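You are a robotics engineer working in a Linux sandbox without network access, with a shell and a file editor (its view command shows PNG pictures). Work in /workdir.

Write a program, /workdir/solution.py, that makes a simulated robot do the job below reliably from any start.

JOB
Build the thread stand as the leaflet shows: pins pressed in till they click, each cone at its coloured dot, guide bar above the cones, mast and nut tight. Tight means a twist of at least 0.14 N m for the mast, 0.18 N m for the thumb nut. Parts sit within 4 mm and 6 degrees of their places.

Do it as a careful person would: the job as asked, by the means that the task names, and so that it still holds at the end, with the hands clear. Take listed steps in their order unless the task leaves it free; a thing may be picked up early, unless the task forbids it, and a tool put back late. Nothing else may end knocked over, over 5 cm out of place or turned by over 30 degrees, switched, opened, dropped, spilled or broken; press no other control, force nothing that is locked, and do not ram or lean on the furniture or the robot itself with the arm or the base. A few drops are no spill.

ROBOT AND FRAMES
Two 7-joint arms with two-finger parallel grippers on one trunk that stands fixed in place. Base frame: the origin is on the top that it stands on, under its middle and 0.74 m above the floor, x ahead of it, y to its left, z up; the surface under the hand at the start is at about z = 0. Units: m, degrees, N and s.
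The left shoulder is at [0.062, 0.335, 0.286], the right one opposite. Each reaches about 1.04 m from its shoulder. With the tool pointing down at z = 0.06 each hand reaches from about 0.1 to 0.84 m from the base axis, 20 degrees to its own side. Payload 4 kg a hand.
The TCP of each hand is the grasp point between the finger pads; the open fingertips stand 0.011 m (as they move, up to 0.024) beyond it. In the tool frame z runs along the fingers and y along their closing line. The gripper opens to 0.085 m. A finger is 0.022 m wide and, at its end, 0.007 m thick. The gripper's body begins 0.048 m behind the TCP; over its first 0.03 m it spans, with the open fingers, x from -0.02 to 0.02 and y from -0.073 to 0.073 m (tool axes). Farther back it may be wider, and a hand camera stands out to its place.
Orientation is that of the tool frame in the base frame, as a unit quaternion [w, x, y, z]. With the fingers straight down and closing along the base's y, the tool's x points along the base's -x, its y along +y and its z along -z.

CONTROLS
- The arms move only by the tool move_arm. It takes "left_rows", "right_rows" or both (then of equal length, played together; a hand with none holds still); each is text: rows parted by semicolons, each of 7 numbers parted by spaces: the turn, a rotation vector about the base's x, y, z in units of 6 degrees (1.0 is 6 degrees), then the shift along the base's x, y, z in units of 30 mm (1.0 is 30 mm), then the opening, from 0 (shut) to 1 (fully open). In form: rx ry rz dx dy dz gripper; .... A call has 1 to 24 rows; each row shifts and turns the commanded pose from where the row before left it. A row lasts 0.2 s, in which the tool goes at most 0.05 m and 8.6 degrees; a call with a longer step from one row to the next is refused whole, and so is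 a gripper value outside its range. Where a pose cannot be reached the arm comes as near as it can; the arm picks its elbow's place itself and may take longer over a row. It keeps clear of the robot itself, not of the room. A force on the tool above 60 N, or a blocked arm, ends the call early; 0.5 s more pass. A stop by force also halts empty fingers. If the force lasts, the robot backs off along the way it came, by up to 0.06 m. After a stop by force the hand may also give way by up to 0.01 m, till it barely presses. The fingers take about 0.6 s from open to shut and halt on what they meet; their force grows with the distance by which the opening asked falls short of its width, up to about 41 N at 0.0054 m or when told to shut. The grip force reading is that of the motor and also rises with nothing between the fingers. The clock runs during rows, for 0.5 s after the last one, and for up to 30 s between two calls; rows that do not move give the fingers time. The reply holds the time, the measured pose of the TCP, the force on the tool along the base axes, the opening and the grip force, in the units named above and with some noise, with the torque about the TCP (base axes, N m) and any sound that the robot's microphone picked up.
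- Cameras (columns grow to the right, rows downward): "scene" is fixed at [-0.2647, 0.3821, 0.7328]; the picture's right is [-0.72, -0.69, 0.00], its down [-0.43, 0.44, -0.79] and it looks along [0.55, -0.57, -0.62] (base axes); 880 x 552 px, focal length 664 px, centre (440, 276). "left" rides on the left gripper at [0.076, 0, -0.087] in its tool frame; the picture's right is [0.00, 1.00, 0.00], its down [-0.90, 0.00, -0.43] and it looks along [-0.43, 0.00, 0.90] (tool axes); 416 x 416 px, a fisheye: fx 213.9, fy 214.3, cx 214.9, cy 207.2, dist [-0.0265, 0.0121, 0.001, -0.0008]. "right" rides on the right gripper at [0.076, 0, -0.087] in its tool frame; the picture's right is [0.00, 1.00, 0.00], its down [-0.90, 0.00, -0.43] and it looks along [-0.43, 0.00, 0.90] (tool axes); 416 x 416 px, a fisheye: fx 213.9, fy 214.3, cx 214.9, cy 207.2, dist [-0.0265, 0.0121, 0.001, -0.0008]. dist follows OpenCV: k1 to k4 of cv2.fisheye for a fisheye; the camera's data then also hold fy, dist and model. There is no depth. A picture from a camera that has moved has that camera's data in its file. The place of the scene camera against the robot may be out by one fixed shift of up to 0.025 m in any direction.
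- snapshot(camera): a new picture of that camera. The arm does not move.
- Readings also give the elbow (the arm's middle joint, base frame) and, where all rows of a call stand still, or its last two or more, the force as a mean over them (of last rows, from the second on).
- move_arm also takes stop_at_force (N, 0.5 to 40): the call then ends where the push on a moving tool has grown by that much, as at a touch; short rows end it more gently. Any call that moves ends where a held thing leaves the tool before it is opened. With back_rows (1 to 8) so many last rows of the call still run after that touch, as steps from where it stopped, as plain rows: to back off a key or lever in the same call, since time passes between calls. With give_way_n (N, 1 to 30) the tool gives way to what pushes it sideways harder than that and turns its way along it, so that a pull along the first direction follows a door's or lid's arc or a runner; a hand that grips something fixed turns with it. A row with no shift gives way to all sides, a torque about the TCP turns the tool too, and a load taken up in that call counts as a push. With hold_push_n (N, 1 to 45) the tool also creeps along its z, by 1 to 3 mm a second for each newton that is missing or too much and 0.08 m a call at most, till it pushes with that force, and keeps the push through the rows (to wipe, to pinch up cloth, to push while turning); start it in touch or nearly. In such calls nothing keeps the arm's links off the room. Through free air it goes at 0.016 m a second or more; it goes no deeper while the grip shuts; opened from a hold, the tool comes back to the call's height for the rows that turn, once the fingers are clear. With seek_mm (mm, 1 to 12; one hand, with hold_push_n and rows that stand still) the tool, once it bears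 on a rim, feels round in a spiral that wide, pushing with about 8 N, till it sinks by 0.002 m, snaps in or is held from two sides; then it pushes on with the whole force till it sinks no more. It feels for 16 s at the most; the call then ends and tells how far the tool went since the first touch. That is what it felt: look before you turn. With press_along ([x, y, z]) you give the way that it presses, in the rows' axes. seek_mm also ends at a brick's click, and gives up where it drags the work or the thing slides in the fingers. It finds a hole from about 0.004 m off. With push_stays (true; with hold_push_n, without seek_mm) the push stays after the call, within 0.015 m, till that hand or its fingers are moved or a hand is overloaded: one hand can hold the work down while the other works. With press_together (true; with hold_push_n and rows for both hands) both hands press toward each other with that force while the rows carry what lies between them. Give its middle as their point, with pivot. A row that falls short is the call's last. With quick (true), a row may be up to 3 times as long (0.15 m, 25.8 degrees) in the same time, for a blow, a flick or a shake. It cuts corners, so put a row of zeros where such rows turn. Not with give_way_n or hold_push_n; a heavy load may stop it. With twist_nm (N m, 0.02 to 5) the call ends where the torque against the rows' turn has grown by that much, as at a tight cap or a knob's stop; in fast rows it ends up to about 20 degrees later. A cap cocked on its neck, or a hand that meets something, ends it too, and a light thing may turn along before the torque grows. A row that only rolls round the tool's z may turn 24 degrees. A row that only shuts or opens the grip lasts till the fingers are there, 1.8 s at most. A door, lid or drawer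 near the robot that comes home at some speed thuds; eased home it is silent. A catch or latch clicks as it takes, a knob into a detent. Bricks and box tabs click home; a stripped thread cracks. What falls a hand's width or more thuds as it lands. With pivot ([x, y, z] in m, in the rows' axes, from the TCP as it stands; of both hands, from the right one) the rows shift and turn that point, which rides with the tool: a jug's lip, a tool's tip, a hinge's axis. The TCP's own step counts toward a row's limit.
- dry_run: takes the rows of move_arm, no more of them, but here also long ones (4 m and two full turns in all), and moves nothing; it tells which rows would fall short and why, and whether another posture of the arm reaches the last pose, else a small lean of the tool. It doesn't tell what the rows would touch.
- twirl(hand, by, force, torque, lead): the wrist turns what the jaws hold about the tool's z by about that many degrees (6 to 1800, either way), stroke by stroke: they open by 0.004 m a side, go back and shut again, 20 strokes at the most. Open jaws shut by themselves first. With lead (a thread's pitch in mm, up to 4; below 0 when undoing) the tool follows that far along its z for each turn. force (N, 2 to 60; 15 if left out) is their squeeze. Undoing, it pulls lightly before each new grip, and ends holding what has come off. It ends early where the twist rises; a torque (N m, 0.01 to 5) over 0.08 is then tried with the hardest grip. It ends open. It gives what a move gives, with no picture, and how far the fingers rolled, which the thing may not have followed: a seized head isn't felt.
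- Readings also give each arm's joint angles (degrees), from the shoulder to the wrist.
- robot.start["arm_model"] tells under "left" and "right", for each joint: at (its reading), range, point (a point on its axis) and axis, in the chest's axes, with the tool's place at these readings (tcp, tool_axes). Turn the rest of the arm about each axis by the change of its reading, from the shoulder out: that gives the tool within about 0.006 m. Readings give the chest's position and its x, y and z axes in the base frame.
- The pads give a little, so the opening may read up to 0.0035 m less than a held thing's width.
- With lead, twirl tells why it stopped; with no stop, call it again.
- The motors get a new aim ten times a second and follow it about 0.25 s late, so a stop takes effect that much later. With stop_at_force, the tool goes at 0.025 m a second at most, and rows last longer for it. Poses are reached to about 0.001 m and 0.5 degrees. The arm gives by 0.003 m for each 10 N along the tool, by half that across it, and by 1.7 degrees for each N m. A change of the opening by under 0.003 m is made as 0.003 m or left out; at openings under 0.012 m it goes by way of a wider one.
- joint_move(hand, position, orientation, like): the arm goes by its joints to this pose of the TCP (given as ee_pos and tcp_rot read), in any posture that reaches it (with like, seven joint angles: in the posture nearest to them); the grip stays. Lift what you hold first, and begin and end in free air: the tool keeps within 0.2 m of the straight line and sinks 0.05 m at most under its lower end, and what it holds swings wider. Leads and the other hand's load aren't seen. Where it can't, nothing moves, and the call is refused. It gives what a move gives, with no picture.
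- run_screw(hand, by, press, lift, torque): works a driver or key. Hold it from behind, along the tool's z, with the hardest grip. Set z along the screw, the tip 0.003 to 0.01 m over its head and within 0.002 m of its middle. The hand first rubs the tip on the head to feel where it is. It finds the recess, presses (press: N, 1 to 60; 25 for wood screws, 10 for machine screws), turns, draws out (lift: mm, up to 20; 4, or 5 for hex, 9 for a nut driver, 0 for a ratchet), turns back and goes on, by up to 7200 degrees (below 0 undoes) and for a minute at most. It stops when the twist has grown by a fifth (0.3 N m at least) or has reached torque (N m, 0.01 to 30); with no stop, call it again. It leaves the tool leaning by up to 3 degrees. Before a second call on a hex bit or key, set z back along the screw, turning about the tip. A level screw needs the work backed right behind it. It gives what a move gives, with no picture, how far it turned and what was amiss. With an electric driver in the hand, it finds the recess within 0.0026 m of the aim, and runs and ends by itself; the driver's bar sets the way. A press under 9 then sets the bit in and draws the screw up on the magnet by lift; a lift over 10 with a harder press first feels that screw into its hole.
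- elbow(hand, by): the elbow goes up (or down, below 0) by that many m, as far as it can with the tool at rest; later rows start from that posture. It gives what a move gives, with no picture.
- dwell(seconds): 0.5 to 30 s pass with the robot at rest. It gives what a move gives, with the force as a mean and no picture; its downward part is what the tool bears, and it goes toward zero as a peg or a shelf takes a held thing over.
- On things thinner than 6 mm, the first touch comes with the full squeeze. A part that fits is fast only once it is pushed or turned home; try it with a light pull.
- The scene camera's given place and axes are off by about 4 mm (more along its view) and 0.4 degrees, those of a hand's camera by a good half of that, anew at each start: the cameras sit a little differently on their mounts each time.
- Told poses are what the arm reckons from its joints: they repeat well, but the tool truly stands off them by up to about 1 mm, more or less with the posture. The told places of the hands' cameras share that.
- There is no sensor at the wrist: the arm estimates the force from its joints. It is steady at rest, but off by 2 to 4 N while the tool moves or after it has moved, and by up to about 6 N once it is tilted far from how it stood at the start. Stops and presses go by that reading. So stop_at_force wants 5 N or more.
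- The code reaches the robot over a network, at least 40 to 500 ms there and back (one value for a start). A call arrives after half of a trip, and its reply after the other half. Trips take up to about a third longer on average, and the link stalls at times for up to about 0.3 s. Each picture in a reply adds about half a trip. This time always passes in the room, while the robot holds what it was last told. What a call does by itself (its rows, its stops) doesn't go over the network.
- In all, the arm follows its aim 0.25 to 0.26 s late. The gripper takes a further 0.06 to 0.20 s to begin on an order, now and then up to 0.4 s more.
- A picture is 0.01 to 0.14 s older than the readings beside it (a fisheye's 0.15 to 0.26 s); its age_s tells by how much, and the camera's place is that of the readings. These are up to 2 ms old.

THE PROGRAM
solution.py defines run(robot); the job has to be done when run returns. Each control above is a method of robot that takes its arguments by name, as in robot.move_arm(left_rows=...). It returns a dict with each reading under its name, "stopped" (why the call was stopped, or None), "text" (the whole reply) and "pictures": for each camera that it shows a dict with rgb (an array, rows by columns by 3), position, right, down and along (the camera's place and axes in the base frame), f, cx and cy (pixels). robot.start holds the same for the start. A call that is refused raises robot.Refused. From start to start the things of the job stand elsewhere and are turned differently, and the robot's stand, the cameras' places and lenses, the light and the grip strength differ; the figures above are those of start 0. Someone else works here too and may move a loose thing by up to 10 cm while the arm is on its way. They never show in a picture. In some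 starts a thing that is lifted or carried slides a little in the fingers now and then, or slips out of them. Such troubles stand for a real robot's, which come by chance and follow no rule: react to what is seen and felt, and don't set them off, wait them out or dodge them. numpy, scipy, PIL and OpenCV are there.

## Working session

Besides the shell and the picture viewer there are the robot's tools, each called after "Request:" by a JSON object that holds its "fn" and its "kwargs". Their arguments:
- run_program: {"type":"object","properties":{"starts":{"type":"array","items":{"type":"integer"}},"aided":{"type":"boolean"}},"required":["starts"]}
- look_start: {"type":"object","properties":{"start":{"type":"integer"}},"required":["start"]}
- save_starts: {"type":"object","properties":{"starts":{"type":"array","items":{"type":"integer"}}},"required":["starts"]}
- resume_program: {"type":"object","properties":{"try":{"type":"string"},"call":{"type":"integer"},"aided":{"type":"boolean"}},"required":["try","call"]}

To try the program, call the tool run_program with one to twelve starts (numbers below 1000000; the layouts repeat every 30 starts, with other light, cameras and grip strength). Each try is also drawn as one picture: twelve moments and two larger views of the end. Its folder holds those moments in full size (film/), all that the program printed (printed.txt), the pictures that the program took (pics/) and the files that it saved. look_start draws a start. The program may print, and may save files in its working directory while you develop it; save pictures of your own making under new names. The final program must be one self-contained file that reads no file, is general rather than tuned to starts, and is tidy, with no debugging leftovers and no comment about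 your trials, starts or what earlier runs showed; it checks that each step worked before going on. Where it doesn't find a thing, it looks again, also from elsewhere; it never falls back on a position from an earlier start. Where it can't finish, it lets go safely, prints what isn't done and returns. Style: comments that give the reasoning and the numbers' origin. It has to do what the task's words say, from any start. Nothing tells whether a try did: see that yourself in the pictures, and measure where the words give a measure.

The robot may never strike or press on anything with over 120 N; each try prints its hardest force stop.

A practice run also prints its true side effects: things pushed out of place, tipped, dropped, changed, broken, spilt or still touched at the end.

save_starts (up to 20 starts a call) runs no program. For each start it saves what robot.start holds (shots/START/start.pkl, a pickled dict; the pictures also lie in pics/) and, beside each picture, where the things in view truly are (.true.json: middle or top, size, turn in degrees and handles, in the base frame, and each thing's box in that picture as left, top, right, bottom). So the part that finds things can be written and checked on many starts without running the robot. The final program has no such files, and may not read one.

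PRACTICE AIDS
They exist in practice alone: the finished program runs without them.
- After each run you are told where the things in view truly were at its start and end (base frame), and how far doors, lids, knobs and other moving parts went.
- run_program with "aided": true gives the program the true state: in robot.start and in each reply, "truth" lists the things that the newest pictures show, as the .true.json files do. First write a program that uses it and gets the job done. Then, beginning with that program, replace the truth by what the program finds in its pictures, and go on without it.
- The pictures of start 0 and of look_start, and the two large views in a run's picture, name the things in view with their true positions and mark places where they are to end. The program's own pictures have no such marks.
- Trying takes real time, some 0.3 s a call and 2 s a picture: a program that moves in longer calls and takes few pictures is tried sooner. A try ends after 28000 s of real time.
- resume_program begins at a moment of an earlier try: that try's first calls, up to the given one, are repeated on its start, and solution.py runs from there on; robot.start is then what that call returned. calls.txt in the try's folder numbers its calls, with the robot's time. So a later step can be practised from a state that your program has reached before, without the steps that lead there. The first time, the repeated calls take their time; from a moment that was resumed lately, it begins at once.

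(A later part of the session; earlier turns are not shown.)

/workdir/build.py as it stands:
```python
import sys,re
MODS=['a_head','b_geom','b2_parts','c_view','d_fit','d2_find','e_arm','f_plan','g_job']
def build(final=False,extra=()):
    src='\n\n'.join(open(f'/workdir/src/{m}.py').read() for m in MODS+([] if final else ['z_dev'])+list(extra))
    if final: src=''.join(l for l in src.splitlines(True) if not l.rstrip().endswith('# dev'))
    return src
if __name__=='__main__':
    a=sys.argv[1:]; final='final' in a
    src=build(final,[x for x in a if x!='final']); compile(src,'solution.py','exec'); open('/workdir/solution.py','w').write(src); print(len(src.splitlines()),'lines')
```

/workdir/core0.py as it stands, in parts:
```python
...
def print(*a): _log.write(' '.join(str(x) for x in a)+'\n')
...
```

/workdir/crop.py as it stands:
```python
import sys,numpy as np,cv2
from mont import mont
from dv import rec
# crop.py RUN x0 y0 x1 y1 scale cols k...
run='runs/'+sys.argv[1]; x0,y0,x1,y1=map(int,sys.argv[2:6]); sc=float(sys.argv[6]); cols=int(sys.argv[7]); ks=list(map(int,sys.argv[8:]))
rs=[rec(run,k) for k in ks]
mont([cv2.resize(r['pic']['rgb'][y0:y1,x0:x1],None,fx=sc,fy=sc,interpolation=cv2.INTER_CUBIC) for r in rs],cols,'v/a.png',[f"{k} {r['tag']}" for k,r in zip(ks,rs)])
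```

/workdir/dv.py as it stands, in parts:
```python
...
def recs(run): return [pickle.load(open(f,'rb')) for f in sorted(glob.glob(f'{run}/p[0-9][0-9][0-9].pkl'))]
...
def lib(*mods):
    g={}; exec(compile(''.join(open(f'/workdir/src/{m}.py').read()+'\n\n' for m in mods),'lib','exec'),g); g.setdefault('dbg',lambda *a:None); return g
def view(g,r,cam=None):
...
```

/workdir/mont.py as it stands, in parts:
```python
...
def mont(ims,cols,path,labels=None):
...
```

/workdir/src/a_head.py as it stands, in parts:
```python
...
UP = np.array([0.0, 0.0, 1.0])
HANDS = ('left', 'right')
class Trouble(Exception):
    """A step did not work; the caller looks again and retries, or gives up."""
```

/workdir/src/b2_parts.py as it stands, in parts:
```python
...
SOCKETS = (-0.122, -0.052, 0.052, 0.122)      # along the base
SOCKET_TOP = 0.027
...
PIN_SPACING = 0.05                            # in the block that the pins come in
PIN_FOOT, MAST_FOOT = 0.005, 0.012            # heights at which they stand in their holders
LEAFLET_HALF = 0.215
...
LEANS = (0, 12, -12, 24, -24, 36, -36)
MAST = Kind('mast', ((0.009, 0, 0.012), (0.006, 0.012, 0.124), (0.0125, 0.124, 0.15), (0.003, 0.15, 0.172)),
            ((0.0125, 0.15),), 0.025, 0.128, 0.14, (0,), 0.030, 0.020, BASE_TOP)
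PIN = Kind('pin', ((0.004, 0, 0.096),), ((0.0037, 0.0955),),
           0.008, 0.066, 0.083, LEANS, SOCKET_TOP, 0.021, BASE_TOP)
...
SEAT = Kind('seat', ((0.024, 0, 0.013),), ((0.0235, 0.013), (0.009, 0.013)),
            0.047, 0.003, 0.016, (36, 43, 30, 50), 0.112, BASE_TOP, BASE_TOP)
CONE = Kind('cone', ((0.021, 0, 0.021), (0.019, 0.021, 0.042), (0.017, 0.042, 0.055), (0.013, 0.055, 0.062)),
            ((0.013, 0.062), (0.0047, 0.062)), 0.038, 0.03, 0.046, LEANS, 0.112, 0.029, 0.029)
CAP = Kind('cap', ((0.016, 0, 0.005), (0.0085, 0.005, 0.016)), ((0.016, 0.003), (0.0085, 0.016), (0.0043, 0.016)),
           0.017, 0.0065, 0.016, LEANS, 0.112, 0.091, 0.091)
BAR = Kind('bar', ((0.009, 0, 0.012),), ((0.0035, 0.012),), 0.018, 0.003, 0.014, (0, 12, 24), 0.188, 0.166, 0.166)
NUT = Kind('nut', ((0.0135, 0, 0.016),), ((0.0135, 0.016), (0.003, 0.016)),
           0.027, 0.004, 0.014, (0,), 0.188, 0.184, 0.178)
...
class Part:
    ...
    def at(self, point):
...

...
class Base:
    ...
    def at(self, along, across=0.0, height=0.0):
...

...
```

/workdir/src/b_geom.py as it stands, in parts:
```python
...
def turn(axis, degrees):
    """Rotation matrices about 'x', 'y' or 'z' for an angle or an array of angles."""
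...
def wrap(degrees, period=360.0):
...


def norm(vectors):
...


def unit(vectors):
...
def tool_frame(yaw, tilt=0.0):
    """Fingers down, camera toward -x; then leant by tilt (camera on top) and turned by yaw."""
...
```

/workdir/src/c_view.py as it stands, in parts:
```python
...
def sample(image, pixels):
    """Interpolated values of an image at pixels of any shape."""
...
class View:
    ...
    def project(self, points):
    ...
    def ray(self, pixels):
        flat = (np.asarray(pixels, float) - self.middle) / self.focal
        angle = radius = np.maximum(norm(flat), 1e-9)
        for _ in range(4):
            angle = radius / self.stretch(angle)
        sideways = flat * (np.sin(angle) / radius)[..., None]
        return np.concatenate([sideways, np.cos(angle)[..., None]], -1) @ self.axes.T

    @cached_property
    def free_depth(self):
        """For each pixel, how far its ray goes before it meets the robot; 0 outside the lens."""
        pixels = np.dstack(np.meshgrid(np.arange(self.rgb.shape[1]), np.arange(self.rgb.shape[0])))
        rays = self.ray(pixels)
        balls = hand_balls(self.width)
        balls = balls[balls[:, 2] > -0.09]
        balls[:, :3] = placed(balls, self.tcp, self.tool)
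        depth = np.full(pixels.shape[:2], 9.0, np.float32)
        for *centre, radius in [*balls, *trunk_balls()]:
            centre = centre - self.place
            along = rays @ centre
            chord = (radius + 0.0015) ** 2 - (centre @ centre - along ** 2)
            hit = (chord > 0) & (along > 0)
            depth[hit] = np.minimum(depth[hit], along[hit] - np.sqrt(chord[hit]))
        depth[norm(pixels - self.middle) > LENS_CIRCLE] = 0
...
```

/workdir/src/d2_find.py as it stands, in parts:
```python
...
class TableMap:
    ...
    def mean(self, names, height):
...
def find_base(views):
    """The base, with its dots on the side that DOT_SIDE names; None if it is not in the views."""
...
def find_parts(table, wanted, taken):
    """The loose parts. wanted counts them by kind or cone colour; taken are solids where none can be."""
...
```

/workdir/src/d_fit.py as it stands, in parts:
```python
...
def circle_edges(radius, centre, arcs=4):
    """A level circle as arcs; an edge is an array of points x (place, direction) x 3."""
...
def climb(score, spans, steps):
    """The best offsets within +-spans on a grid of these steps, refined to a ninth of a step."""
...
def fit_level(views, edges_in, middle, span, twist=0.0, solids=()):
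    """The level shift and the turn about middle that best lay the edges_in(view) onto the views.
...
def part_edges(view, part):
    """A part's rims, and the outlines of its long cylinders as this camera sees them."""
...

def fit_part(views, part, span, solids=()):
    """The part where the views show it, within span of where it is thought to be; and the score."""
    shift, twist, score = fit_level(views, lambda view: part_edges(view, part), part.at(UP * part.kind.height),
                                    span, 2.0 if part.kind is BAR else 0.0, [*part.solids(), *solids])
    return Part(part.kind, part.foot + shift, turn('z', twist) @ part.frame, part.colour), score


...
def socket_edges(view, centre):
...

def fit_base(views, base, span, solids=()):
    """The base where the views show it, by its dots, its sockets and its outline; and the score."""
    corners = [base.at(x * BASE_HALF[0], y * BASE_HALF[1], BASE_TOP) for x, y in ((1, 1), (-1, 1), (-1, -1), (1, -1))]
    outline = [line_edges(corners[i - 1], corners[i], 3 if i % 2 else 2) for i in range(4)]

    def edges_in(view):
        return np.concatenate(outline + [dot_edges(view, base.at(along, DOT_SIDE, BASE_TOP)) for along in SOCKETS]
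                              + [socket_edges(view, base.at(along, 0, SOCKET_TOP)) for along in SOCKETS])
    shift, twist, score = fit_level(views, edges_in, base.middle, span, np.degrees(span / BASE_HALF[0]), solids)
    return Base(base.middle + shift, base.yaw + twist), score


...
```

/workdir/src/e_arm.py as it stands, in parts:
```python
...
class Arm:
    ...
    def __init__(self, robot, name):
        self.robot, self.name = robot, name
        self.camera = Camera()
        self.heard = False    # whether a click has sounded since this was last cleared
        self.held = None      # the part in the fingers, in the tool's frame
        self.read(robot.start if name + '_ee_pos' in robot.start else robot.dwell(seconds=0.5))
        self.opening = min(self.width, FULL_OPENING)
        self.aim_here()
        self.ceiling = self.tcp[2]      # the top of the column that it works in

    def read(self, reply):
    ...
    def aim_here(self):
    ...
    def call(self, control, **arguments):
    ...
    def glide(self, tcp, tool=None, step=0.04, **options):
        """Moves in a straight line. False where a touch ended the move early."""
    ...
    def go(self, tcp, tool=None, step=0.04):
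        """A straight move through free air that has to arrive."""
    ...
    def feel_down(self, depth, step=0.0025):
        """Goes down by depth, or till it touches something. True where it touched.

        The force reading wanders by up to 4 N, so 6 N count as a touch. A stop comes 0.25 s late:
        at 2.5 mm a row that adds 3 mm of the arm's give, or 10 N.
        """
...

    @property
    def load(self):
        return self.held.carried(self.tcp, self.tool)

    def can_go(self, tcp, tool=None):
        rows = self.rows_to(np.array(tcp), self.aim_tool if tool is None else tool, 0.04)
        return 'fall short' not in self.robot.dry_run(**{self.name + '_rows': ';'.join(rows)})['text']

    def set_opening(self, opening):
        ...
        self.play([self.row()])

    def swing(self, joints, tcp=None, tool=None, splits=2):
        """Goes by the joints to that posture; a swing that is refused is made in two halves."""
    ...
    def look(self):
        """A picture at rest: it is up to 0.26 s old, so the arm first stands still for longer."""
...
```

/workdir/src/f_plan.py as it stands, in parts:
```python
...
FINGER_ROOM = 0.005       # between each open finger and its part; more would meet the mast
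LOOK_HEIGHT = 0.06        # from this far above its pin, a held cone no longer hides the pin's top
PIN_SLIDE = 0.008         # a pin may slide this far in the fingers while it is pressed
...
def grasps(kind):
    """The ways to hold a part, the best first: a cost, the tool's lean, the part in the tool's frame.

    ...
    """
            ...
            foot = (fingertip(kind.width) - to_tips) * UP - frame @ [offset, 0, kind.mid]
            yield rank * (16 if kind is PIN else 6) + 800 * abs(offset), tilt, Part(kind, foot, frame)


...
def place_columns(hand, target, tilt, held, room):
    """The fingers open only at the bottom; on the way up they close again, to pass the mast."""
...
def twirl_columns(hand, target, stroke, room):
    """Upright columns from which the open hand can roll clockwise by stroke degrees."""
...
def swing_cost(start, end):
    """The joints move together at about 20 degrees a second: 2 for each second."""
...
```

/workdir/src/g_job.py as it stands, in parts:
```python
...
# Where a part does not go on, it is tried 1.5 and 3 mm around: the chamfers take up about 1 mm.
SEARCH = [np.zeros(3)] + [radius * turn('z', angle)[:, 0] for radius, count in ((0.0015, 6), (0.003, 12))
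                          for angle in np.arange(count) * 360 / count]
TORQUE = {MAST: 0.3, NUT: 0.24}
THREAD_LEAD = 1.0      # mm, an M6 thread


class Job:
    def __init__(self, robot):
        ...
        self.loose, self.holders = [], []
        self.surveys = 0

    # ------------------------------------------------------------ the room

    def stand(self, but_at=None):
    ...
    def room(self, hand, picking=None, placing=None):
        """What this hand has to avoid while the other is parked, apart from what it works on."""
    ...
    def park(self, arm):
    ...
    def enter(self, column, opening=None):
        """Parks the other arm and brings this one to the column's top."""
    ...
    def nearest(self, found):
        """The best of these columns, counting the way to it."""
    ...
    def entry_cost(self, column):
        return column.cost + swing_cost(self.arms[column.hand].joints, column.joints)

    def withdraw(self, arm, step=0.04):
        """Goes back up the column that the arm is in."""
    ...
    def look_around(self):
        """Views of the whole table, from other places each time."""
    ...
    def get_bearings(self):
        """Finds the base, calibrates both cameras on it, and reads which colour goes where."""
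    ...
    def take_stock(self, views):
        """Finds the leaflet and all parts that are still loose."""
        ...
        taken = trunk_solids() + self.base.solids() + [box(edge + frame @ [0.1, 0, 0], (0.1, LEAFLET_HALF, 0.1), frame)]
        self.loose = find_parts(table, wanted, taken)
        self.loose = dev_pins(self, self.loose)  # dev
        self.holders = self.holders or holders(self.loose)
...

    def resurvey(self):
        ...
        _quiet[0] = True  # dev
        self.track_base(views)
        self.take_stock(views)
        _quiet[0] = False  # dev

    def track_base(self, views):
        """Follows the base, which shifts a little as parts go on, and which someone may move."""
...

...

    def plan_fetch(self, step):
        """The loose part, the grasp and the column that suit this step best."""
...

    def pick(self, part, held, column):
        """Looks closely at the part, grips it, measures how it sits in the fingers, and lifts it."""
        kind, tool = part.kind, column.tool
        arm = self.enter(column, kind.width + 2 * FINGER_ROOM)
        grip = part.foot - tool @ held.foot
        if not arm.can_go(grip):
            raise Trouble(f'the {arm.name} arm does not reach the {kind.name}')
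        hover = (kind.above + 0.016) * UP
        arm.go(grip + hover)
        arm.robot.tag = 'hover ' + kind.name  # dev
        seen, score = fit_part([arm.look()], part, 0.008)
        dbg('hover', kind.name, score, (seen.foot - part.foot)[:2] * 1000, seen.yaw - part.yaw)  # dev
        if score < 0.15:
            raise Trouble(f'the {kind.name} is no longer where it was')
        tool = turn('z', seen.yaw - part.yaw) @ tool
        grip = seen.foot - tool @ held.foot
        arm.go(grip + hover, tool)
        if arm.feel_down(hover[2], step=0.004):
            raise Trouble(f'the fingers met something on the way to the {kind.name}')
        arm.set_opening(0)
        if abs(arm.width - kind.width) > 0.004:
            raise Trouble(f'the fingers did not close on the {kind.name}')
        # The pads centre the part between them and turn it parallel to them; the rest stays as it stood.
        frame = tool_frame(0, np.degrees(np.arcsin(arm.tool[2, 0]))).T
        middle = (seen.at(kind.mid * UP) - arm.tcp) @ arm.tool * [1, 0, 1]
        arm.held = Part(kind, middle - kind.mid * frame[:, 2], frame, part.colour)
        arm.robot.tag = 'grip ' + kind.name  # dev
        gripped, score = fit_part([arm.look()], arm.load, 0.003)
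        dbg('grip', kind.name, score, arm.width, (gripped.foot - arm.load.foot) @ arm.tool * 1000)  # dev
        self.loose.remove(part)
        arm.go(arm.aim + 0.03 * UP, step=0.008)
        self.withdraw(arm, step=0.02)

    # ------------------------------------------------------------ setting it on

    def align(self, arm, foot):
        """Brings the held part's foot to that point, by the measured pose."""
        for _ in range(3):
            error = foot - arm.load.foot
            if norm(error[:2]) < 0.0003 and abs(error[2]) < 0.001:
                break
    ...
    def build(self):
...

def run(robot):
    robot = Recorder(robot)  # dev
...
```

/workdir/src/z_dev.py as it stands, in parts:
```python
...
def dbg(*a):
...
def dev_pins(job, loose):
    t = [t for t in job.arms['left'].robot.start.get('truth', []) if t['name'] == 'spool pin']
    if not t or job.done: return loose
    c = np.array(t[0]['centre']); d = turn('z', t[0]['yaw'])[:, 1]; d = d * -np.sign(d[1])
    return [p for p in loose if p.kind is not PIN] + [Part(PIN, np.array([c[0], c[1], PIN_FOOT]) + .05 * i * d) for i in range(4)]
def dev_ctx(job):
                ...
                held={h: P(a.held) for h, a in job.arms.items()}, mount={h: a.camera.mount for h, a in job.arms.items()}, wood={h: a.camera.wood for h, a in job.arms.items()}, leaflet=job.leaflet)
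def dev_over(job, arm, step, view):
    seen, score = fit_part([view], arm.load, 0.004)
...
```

```bash
cd /workdir && cat mont.py && python3 - <<'E'
from dv import *
for run in ['016_start0','016_start4','016_start1']:
    print(run,[(k,r['tag'],r['hand'][0]) for k,r in enumerate(recs('runs/'+run)) if k>23])
E
python3 crop.py 016_start4 165 120 265 300 2.4 6 31 32 33 34 35 36 46 47 48 49 50 51
```

```text
import sys,pickle,numpy as np,cv2
def mont(ims,cols,path,labels=None):
    h=max(i.shape[0] for i in ims);w=max(i.shape[1] for i in ims)
    rows=(len(ims)+cols-1)//cols
    M=np.zeros((rows*h,cols*w,3),np.uint8)
    for k,i in enumerate(ims):
        if i.ndim==2: i=np.dstack([i]*3)
        M[(k//cols)*h:(k//cols)*h+i.shape[0],(k%cols)*w:(k%cols)*w+i.shape[1]]=i
        if labels: cv2.putText(M,str(labels[k]),((k%cols)*w+4,(k//cols)*h+16),0,.5,(0,255,0),1)
    cv2.imwrite(path,M[...,::-1])
def load(run,n):
    r=pickle.load(open(f'{run}/{n}.pkl','rb')); return list(r['pictures'].values())[0]
if __name__=='__main__':
    run,sc,cols=sys.argv[1],float(sys.argv[2]),int(sys.argv[3])
    ims=[cv2.resize(load(run,n)['rgb'],None,fx=sc,fy=sc,interpolation=cv2.INTER_CUBIC) for n in sys.argv[4:]]
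    mont(ims,cols,'v/a.png',sys.argv[4:])
016_start0 [(24, 'hover mast', 'r'), (25, 'grip mast', 'r'), (26, 'over mast', 'r'), (27, 'near mast', 'r'), (28, 'done mast', 'r'), (29, 'twirl mast', 'r'), (30, 'twirl mast', 'r'), (31, 'twirl mast', 'r'), (32, 'hover pin', 'l'), (33, 'grip pin', 'l'), (34, 'over pin', 'l'), (35, 'near pin', 'l'), (36, 'done pin', 'l'), (37, 'hover pin', 'l'), (38, 'grip pin', 'l'), (39, 'over pin', 'l'), (40, 'near pin', 'l'), (41, 'done pin', 'l'), (42, 'hover pin', 'r'), (43, 'grip pin', 'r'), (44, 'over pin', 'r'), (45, 'near pin', 'r'), (46, 'done pin', 'r'), (47, 'hover pin', 'l'), (48, 'grip pin', 'l'), (49, 'over pin', 'l')]
016_start4 [(24, 'hover mast', 'r'), (25, 'grip mast', 'r'), (26, 'over mast', 'r'), (27, 'near mast', 'r'), (28, 'done mast', 'r'), (29, 'twirl mast', 'r'), (30, 'twirl mast', 'r'), (31, 'hover pin', 'l'), (32, 'grip pin', 'l'), (33, 'over pin', 'l'), (34, 'near pin', 'l'), (35, 'done pin', 'l'), (36, 'hover pin', 'r'), (37, 'grip pin', 'r'), (38, 'over pin', 'r'), (39, 'near pin', 'r'), (40, 'done pin', 'r'), (41, 'hover pin', 'l'), (42, 'grip pin', 'l'), (43, 'over pin', 'l'), (44, 'near pin', 'l'), (45, 'done pin', 'l'), (46, 'hover pin', 'r'), (47, 'grip pin', 'r'), (48, 'over pin', 'r'), (49, 'near pin', 'r'), (50, 'done pin', 'r'), (51, 'hover seat', 'l'), (52, 'grip seat', 'l'), (53, 'over seat', 'l'), (54, 'near seat', 'l'), (55, 'done seat', 'l'), (56, 'hover seat', 'r'), (57, 'grip seat', 'r'), (58, 'over seat', 'r'), (59, 'near seat', 'r'), (60, 'done seat', 'r'), (61, 'hover seat', 'r'), (62, 'grip seat', 'r'), (63, 'over seat', 'r'), (64, 'near seat', 'r'), (65, 'done seat', 'r'), (66, 'hover seat', 'r'), (67, 'grip seat', 'r'), (68, 'over seat', 'r'), (69, 'near seat', 'r')]
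016_start1 [(24, 'hover mast', 'r'), (25, 'grip mast', 'r'), (26, 'over mast', 'r'), (27, 'near mast', 'r'), (28, 'done mast', 'r'), (29, 'twirl mast', 'r'), (30, 'twirl mast', 'r')]
```

View /workdir/v/a.png

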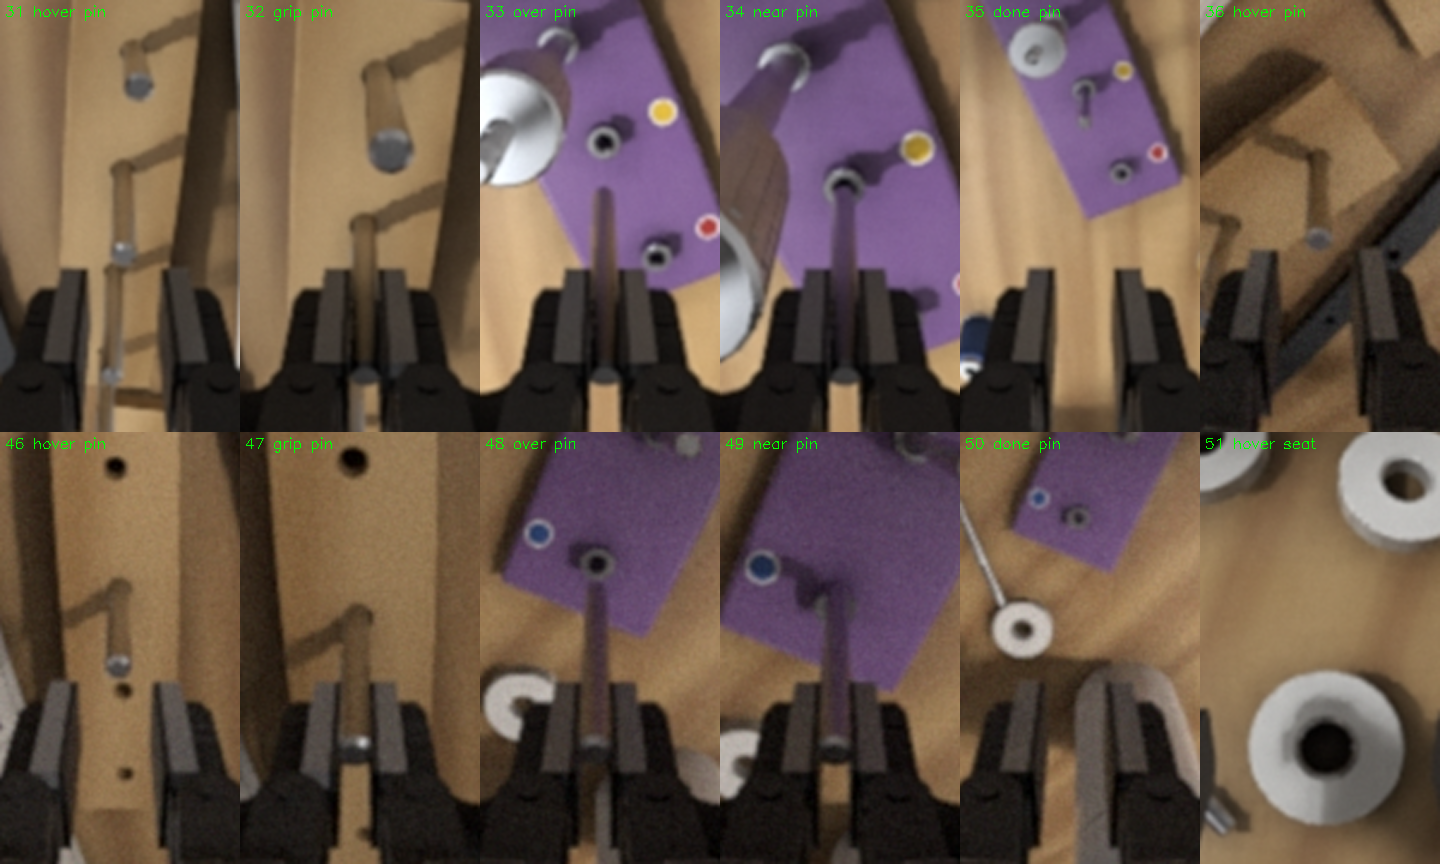

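```bash
cd /workdir && cat > dv2.py <<'E'
import pickle,numpy as np,cv2,glob,re
import dv
from mont import mont
def lib():
    import build
    g={'dbg':lambda *a:None,'note':lambda *a:None,'_quiet':[True]}
    exec(compile('\n\n'.join(open(f'/workdir/src/{m}.py').read() for m in build.MODS),'lib','exec'),g); return g
def load(g,run,pat='.'):
    "yields (k, view, ctx) with calibrated cameras"
    out=[]
    for k,r in enumerate(dv.recs('/workdir/runs/'+run)):
        if not re.search(pat,r['tag']): continue
        c=pickle.loads(r['ctx']); h=r['hand']; cam=g['Camera'](); cam.mount=c['mount'][h]; cam.wood=c['wood'][h]
        v=dv.view(g,r,cam); v.k=k; v.run=run; v.call=r['call']
        K={n.lower():g[n] for n in 'MAST PIN SEAT CONE CAP BAR NUT'.split()}
        P=lambda p:p and g['Part'](K[p[0]],p[1],p[2],p[3])
        v.base=c['base'] and g['Base'](*c['base']); v.done=[g['Step'](K[s[0]],s[1],s[2]) for s in c['done']]
        v.loose=[P(p) for p in c['loose']]; v.held=P(c['held'][h]); v.leaflet=c['leaflet']; v.kind=K.get(r['tag'].split()[-1]); v.ctx=c
        out.append(v)
    return out
def runs(pat): return sorted(x.split('/')[-1] for x in glob.glob('/workdir/runs/'+pat))
def patch(v,px,half,size=240,marks=(),img=None):
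    sc=size/(2*half); M=np.array([[sc,0,size/2-sc*px[0]],[0,sc,size/2-sc*px[1]]])
    im=cv2.warpAffine(v.rgb if img is None else img,M,(size,size),flags=cv2.INTER_CUBIC)
    if img is None: im=np.clip(im*(210/max(np.percentile(im,97),1)),0,255).astype(np.uint8)
    for pts,col in marks:
        for p in np.reshape(pts,(-1,2)): cv2.circle(im,tuple(np.round((M[:,:2]@p+M[:,2])*8).astype(int)),7,col,-1,cv2.LINE_AA,3)
    return im
E
cat > /tmp/t1.py <<'E'
import sys; sys.path.insert(0,'/workdir')
from dv2 import *
g=lib(); globals().update({k:v for k,v in g.items() if not k.startswith('__')})
ims=[];lab=[];ims2=[]
for run in ['016_start0','016_start4']:
    for v in load(g,run,'hover pin'):
        p=min([p for p in v.loose if p.kind is PIN],key=lambda p:norm((p.foot-v.tcp)[:2]))
        rel=cv2.GaussianBlur(v.rgb/v.camera.wood,(0,0),.7).astype(np.float32)
        t=(rel[...,2]-rel[...,0])/(rel[...,2]+rel[...,0]+.5)
        top=p.at(UP*PIN.height)
        inn=np.concatenate([circle_edges(r,top)[:,:,0].reshape(-1,3) for r in (.0015,.003)]); out=circle_edges(.0055,top)[:,:,0].reshape(-1,3)
        def sc(tr):
            s=np.c_[tr,0*tr[:,0]][:,None]
            return sample(t,v.project(inn+s)).mean(1)-sample(t,v.project(out+s)).mean(1)
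        f,b=climb(sc,[.008,.008],[.0007,.0007])
        q=Part(PIN,p.foot+[*f,0]); e,s=fit_part([v],q,.0015)
        print(run,v.k,round(b,3),((q.foot-p.foot)@v.tool*1000).round(1),round(s,2),((e.foot-q.foot)@v.tool*1000).round(1))
        m=[(v.project(circle_edges(.004,q.at(UP*PIN.height),2)[:,:,0]),(0,255,0))]
        ims.append(patch(v,v.project(top),22,180,m)); lab.append(v.k)
        ims2.append(patch(v,v.project(top),22,180,img=np.dstack([np.clip(t*900+60,0,255).astype(np.uint8)]*3)))
mont(ims+ims2,8,'/workdir/v/a.png',lab+lab)
E
python3 /tmp/t1.py
```

```text
016_start0 32 0.158 [1.5 0.3 0.3] 0.36 [0.1 0.5 0. ]
016_start0 37 0.149 [0.1 0.7 0. ] 0.49 [-0.5 -0.1 -0. ]
016_start0 42 0.177 [0.9 0.1 0. ] 0.32 [-0.1  0.2  0. ]
016_start0 47 0.16 [0.3 1.  0. ] 0.42 [0.1 0.  0. ]
016_start4 31 0.151 [ 0.9 -0.   0. ] 0.35 [-0.3 -0.2 -0. ]
016_start4 36 0.164 [0.2 1.1 0. ] 0.4 [ 0.2 -0.2 -0. ]
016_start4 41 0.14 [1.4 0.  0. ] 0.36 [-0.4  0.1 -0. ]
016_start4 46 0.154 [1.8 0.6 0. ] 0.38 [-0.6  0.1 -0. ]
```

View /workdir/v/a.png

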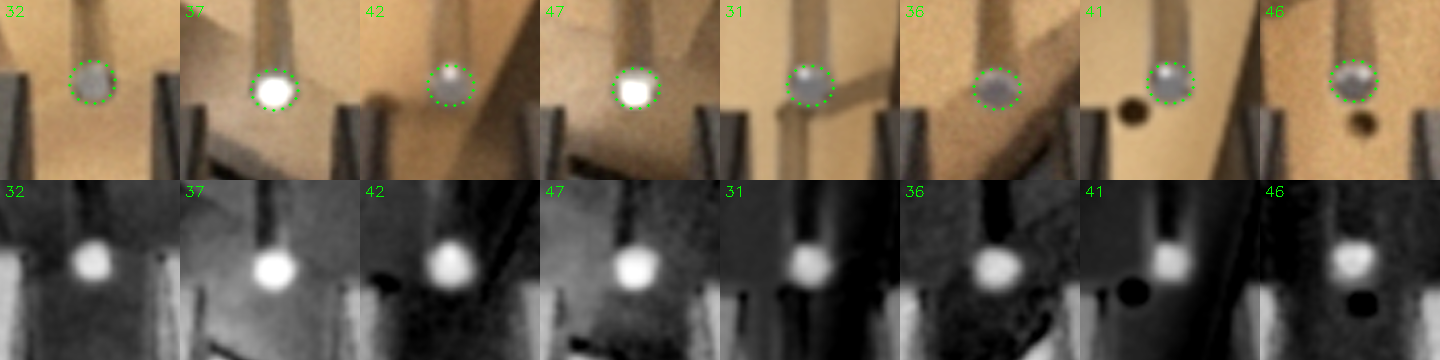

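```bash
cd /workdir && cp -r src /tmp/src_016 && python3 - <<'E'
import re
def sub(f,a,b,cnt=1):
    s=open('src/'+f).read(); assert a in s,(f,a); open('src/'+f,'w').write(s.replace(a,b,cnt))
# --- parts
sub('b2_parts.py',"0.025, 0.128, 0.14, (0,), 0.030","0.025, 0.128, 0.14, LEANS[:5], 0.030")
sub('b2_parts.py',"PIN_FOOT, MAST_FOOT = 0.005, 0.012            # heights at which they stand in their holders",
 "BLOCK_TOP = 0.05\nPIN_FOOT, MAST_FOOT = 0.005, 0.012            # heights at which they stand in their holders")
sub('f_plan.py',"rank * (16 if kind is PIN else 6)","rank * (16 if kind in (PIN, MAST) else 6)")
# --- view
sub('c_view.py',"""    @cached_property
    def slopes(self):""","""    @cached_property
    def tint(self):
        \"\"\"How much bluer than the wood each pixel is: about 0.16 on steel, 0 on wood, its shadows and holes.\"\"\"
        red, _, blue = cv2.split(cv2.GaussianBlur(self.rgb / self.camera.wood, (0, 0), 0.7).astype(np.float32))
        return (blue - red) / (blue + red + 0.5)

    @cached_property
    def slopes(self):""")
# --- fit
sub('d_fit.py',"""def fit_part(views, part, span, solids=()):
    \"\"\"The part where the views show it, within span of where it is thought to be; and the score.\"\"\"
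    shift, twist, score = fit_level(views, lambda view: part_edges(view, part), part.at(UP * part.kind.height),
""","""def pin_top_contrast(view, tops):
    \"\"\"How much a grey disc of a pin's width stands out at each of these places.\"\"\"
    def ring(radius):
        return sample(view.tint, view.project(tops[..., None, :] + circle_edges(radius, 0, 2)[:, :, 0].reshape(-1, 3)))
    return ((ring(0.0015) + ring(0.003)) / 2 - ring(0.0055)).mean(-1)


def fit_part(view, part, span, solids=()):
    \"\"\"The part where the view shows it, within span of where it is thought to be; and the score.\"\"\"
    if part.kind is PIN:
        # The block's empty holes have stronger edges than a pin's top, but not its tint.
        top = part.at(UP * PIN.height)
        shift, _c = climb(lambda trials: pin_top_contrast(view, top + trials), [span, span, 0], [0.0007] * 3)
        dbg('tint', _c)  # dev
        part, span = Part(PIN, part.foot + shift, part.frame), 0.0015
    shift, twist, score = fit_level([view], lambda view: part_edges(view, part), part.at(UP * part.kind.height),
""")
sub('d_fit.py',"""def fit_base(views, base, span, solids=()):
    \"\"\"The base where the views show it, by its dots, its sockets and its outline; and the score.\"\"\"
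""","""def fit_base(views, base, span, parts, solids=()):
    \"\"\"The base where the views show it, by its marks, its outline and the parts on it; and the score.\"\"\"
""")
sub('d_fit.py',"""                              + [socket_edges(view, base.at(along, 0, SOCKET_TOP)) for along in SOCKETS])
    shift,""","""                              + [socket_edges(view, base.at(along, 0, SOCKET_TOP)) for along in SOCKETS]
                              + [part_edges(view, part) for part in parts if part.kind not in (PIN, BAR)])
    solids = [*solids, *(solid for part in parts for solid in part.solids())]
    shift,""")
# --- arm
sub('e_arm.py',"""        self.held = None      # the part in the fingers, in the tool's frame
""","""        self.held = None      # the part in the fingers, in the tool's frame
        self.source = None    # where it stood, and the column in which it was picked up
""")
s=open('src/g_job.py').read()
head=s[:s.index("    def track_base(self, views):")]
head=head.replace("""        self.surveys = 0
""","""        self.surveys = 0
        self.rolled = Counter()              # degrees that the mast and the nut have been turned
        self.random, self.dither = np.random.default_rng(0), 0.0
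""").replace("""        self.track_base(views)
        self.take_stock(views)
""","""        self.base = find_base(views) or self.base
        self.track_base(views, 0.008)
        self.take_stock(views)
""").replace("""        return column.cost + swing_cost(self.arms[column.hand].joints, column.joints)
""","""        \"\"\"After a failure some chance is mixed in, so that the same posture is not tried for ever.\"\"\"
        return (column.cost + swing_cost(self.arms[column.hand].joints, column.joints)
                + self.dither * self.random.random())
""").replace("TORQUE = {MAST: 0.3, NUT: 0.24}\n","TORQUE = {MAST: 0.3, NUT: 0.24}\nLEAST_TORQUE = {MAST: 0.14, NUT: 0.18}\nATTEMPTS = 4\nLEVEL = np.array([1, 1, 0])\n")
tail='''    def track_base(self, views, span=0.004, solids=()):
        """Follows the base, which shifts a little as parts go on, and which someone may move."""
        base, score = fit_base(views, self.base, span, [step.part(self.base) for step in self.done], solids)
        dbg('base fit', score, (base.middle - self.base.middle)[:2] * 1000, base.yaw - self.base.yaw)  # dev
        if score < 0.15:
            raise Trouble('the base is not where it was')
        self.base = base

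    # ------------------------------------------------------------ fetching a part

'''+s[s.index("    def plan_fetch(self, step):"):s.index("    def pick(self, part, held, column):")]+'''    def pick(self, part, held, column):
        """Looks closely at the part, grips it, notes how it sits in the fingers, and lifts it."""
        kind, tool = part.kind, column.tool
        arm = self.enter(column, kind.width + 2 * FINGER_ROOM)
        grip = part.foot - tool @ held.foot
        if not arm.can_go(grip):
            raise Trouble(f'the {arm.name} arm does not reach the {kind.name}')
        arm.robot.tag = 'top ' + kind.name  # dev
        arm.look()
        hover = (kind.above + 0.016) * UP
        arm.go(grip + hover)
        arm.robot.tag = 'hover ' + kind.name  # dev
        seen, score = fit_part(arm.look(), part, 0.008)
        dbg('hover', kind.name, score, (seen.foot - part.foot)[:2] * 1000, seen.yaw - part.yaw)  # dev
        if score < 0.22:
            raise Trouble(f'the {kind.name} is no longer where it was')
        tool = turn('z', seen.yaw - part.yaw) @ tool
        grip = seen.foot - tool @ held.foot
        arm.go(grip + hover, tool)
        if arm.feel_down(hover[2], step=0.004):
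            raise Trouble(f'the fingers met something on the way to the {kind.name}')
        arm.set_opening(0)
        dbg('width', kind.name, arm.width * 1000)  # dev
        if abs(arm.width - kind.width) > 0.004:
            arm.set_opening(max(arm.width, kind.width) + 2 * FINGER_ROOM)
            raise Trouble(f'the fingers did not close on the {kind.name}')
        # The pads centre the part between them and turn it parallel to them; the rest stays as it stood.
        frame = tool_frame(0, np.degrees(np.arcsin(arm.tool[2, 0]))).T
        middle = (seen.at(kind.mid * UP) - arm.tcp) @ arm.tool * [1, 0, 1]
        arm.held, arm.source = Part(kind, middle - kind.mid * frame[:, 2], frame, part.colour), (seen, column)
        arm.robot.tag = 'grip ' + kind.name; arm.look()  # dev
        self.loose.remove(part)
        arm.go(arm.aim + 0.03 * UP, step=0.008)
        self.withdraw(arm, step=0.02)

    # ------------------------------------------------------------ setting it on

    def touch_down(self, arm, spot, floor):
        """Takes the held part level to above the spot and lowers it till it touches; its foot's height."""
        for _ in range(3):
            error = (spot - arm.load.foot) * LEVEL
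            if norm(error) < 0.0003:
                break
            arm.go(arm.aim + error, step=0.02)
        arm.feel_down(arm.load.foot[2] - floor)
        dbg('touch', arm.held.kind.name, (arm.load.foot - spot) * 1000, arm.force, arm.heard)  # dev
        return arm.load.foot[2]

    def lower(self, arm, spot, entry, catch, rest):
        """Feels the held part onto its pin or stud, or into its hole, till it comes to bear.

        Its foot meets these at the height entry, can be caught as low as catch, and bears at rest.
        """
        sink, floor = catch - rest, rest - 0.008
        # A part that has slid down in the fingers touches early, and could be taken for a caught one.
        # Where the two heights are close, a touch well beside the way in tells them apart.
        unsure = sink < 0.0105
        lift = (0.004 + sink * unsure) * UP
        if arm.feel_down(arm.load.foot[2] - entry - 0.005, step=0.004):
            dbg('early', arm.load.foot[2])  # dev
            arm.go(arm.aim + lift, step=0.008)
        for offset in SEARCH:
            height = self.touch_down(arm, spot + arm.tool_yaw @ offset, floor)
            if unsure and height > rest + 0.6 * sink:
                arm.go(arm.aim + lift, step=0.008)
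                slide = self.touch_down(arm, spot + 0.0065 * arm.tool[:, 1], floor) - catch
                dbg('slide', slide * 1000)  # dev
                unsure = False
                if slide > 0.002:
                    arm.held.foot -= slide * arm.tool[2]
                    arm.go(arm.aim + lift, step=0.008)
                    height = self.touch_down(arm, spot + arm.tool_yaw @ offset, floor)
            if height < rest - 0.003:
                break
            if height < rest + 0.6 * sink:
                return
            arm.go(arm.aim + lift, step=0.008)
        raise Trouble(f'the {arm.held.kind.name} does not go on')

    def set_on(self, arm, step):
        """Takes the held part to its place on the base and lowers it till it bears."""
        kind, target = step.kind, step.part(self.base)
        tilt = np.degrees(np.arcsin(arm.held.frame[0, 2]))
        self.enter(self.nearest(place_columns(arm.name, target, tilt, arm.held, self.room(arm.name, placing=step))))
        if not arm.can_go(arm.aim + target.foot - arm.load.foot):
            raise Trouble(f'the {arm.name} arm does not reach the place of the {step}')
        arm.robot.tag = 'high ' + kind.name  # dev
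        self.track_base([arm.look()], solids=arm.load.solids())
        arm.go(arm.aim + self.base.at(step.along, 0, kind.entry + LOOK_HEIGHT) - arm.load.foot, step=0.02)
        arm.robot.tag = 'over ' + kind.name  # dev
        self.track_base([arm.look()], 0.003, arm.load.solids())
        spot = self.base.at(step.along)
        arm.go(arm.aim + (spot - arm.load.foot) * LEVEL)
        self.lower(arm, spot, kind.entry, SOCKET_TOP if kind is SEAT else kind.entry, kind.rest)

    def let_go(self, arm):
        """Opens, and rises with the fingers closed in again so that they pass the mast."""
        kind = arm.held.kind
        arm.held = None
        arm.set_opening(kind.width + 2 * FINGER_ROOM)
        arm.go(arm.aim + (kind.above + PIN_SLIDE * (kind is PIN)) * UP, step=0.01)
        arm.set_opening(max(kind.width, 0.014))

    def put_back(self, arm):
        """Stands the held part where it was taken from."""
        part, column = arm.source
        self.withdraw(arm, step=0.02)
        self.enter(column)
        arm.go(arm.aim + (part.foot - arm.load.foot) * LEVEL)
        entry = BLOCK_TOP if part.kind is PIN else part.foot[2] + 0.04
        self.lower(arm, part.foot, entry, entry, part.foot[2])
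        self.let_go(arm)

    def press_gripped(self, arm):
        """Presses the held pin down in steps of 2 mm, or 7 N, till it clicks or has slid in the fingers."""
        deepest = arm.tcp[2] - (PIN.rest - PIN.home) - PIN_SLIDE
        for _ in range(12):
            if arm.heard or arm.tcp[2] < deepest:
                break
            arm.glide(arm.aim - 0.002 * UP)
            dbg('press', arm.load.foot[2], arm.force, arm.heard)  # dev

    def bring(self, step):
        part, held, column = self.plan_fetch(step)
        arm = self.arms[column.hand]
        self.pick(part, held, column)
        arm.heard = False
        self.set_on(arm, step)
        if step.kind is PIN:
            self.press_gripped(arm)
            dbg('click', arm.heard)  # dev
        self.done.append(step)
        self.let_go(arm)
        arm.robot.tag = 'free ' + step.kind.name; arm.look()  # dev
        self.withdraw(arm)
        arm.robot.tag = 'done ' + step.kind.name  # dev
        seen, score = fit_part(arm.look(), step.part(self.base), 0.004)
        dbg('done', step.kind.name, score, (seen.foot - step.part(self.base).foot)[:2] * 1000, seen.yaw - self.base.yaw)  # dev

    # ------------------------------------------------------------ screwing

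    def tighten(self, step):
        """Twirls the mast or the nut till the twist has reached its torque."""
        kind = step.kind
        for stroke in (720, 130, 70):
            found = [column for hand in HANDS for column in
                     twirl_columns(hand, step.part(self.base), stroke, self.room(hand, placing=step))]
            if found:
                break
        column = self.nearest(found)
        dbg('twirl', stroke, column.hand, column.cost)  # dev
        arm = self.enter(column, kind.width + 2 * FINGER_ROOM)
        held, twist = next(grasps(kind))[2], 0
        while self.rolled[kind] < 4000 and not twist:
            height = max(kind.home, kind.rest - self.rolled[kind] / 360 * THREAD_LEAD / 1000)
            arm.go(self.base.at(0, 0, height + kind.above + 0.004) - column.tool @ held.foot)
            arm.robot.tag = 'twirl ' + kind.name  # dev
            self.track_base([arm.look()])
            arm.go(self.base.at(0, 0, height + kind.above + 0.004) - column.tool @ held.foot)
            start, posture = (arm.aim.copy(), arm.aim_tool), arm.joints
            if arm.feel_down(kind.above + 0.004, step=0.004):
                raise Trouble(f'the fingers met something on the way to the {kind.name}')
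            arm.call('twirl', hand=arm.name, by=stroke, force=15, torque=TORQUE[kind], lead=THREAD_LEAD)
            arm.aim_here()
            arm.opening = arm.width
            stopped = arm.stopped
            self.rolled[kind] += float(re.search(r'fingers rolled: (-?[\\d.]+)', arm.text)[1])
            arm.go(start[0])
            if stopped:
                dbg('rolled', kind.name, self.rolled[kind], stopped)  # dev
                told = re.search(r'at about ([\\d.]+) N m', stopped)
                twist = TORQUE[kind] if 'rose to the torque' in stopped else float(told[1]) if told else 0
                break
            arm.swing(posture, *start)
        self.withdraw(arm)
        arm.robot.tag = 'tight ' + kind.name; arm.look()  # dev
        if twist < 1.2 * LEAST_TORQUE[kind]:
            raise Trouble(f'the {kind.name} does not get tight')

    # ------------------------------------------------------------ the whole job

    def recover(self):
        """Puts back what is held, comes up, and takes stock anew."""
        for arm in self.arms.values():
            if arm.held:
                self.put_back(arm)
            self.withdraw(arm)
        self.resurvey()

    def carry_out(self, step):
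        for attempt in range(ATTEMPTS):
            self.dither = 30.0 * attempt
            try:
                if attempt:
                    self.recover()
                if step not in self.done:
                    self.bring(step)
                if step.kind in TORQUE:
                    self.tighten(step)
                return
            except Trouble as trouble:
                dbg('TROUBLE', trouble)  # dev
                print(f'{step}: {trouble}')
                for arm in self.arms.values(): arm.robot.tag = 'trouble'; arm.look()  # dev
        raise Trouble(f'the {step} could not be fitted')

    def build(self):
        self.get_bearings()
        for step in self.steps:
            dbg('=====', str(step))  # dev
            try: self.carry_out(step)  # dev
            except Trouble:  # dev
                if step.kind not in (CAP, SEAT): raise  # dev
            continue  # dev
            self.carry_out(step)
        self.look_around()  # dev
        for arm in self.arms.values():
            self.park(arm)


'''+s[s.index("def run(robot):"):]
open('src/g_job.py','w').write(head+tail)
sub('e_arm.py',"""    @property
    def load(self):""","""    @property
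    def tool_yaw(self):
        \"\"\"Level axes whose y is the fingers' closing line.\"\"\"
        closing = unit(self.tool[:, 1] * [1, 1, 0])
        return np.column_stack([np.cross(closing, UP), closing, UP])

    @property
    def load(self):""")
sub('g_job.py',"""SEARCH = [np.zeros(3)] + [radius * turn('z', angle)[:, 0] for radius, count in ((0.0015, 6), (0.003, 12))
                          for angle in np.arange(count) * 360 / count]""",
"""# The pads centre it along their closing line, so the places across that line come first.
SEARCH = [np.zeros(3)] + [radius * turn('z', angle)[:, 0] for radius, count in ((0.0015, 6), (0.003, 12))
                          for angle in sorted(np.arange(count) * 360 / count, key=lambda a: abs(wrap(a, 180)))]""")
z=open('src/z_dev.py').read()
z=z[:z.index('def dev_over')]
z=z.replace("""    if not t or job.done: return loose
""","""    if not t: return loose
    if job.holders: return [p for p in loose if p.kind is not PIN] + [p for p in job._pins if p in job._old]
""").replace("""    return [p for p in loose if p.kind is not PIN] + [Part(PIN, np.array([c[0], c[1], PIN_FOOT]) + .05 * i * d) for i in range(4)]""",
"""    job._pins = [Part(PIN, np.array([c[0], c[1], PIN_FOOT]) + .05 * i * d) for i in range(4)]
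    return [p for p in loose if p.kind is not PIN] + job._pins""")
open('src/z_dev.py','w').write(z)
sub('g_job.py',"        self.loose = find_parts(table, wanted, taken)\n","        self._old = self.loose  # dev\n        self.loose = find_parts(table, wanted, taken)\n")
E
python3 build.py && sed -n '/def resurvey/,/def track_base/p' src/g_job.py
```

```text
1671 lines
    def resurvey(self):
        views = self.look_around()
        _quiet[0] = True  # dev
        self.base = find_base(views) or self.base
        self.track_base(views, 0.008)
        self.take_stock(views)
        _quiet[0] = False  # dev

    def track_base(self, views, span=0.004, solids=()):
```

```bash
cd /workdir && python3 - <<'E'
def sub(f,a,b,cnt=1):
    s=open('src/'+f).read(); assert a in s,(f,a); open('src/'+f,'w').write(s.replace(a,b,cnt))
sub('g_job.py',"""        self.base = find_base(views) or self.base
        self.track_base(views, 0.008)
""","""        found = find_base(views)
        if found and norm(found.middle - self.base.middle) + 0.002 * abs(wrap(found.yaw - self.base.yaw, 180)) > 0.006:
            self.base = Base(found.middle, self.base.yaw + wrap(found.yaw - self.base.yaw, 180))
        self.track_base(views, 0.006)
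""")
E
python3 build.py
```

```text
1673 lines
```

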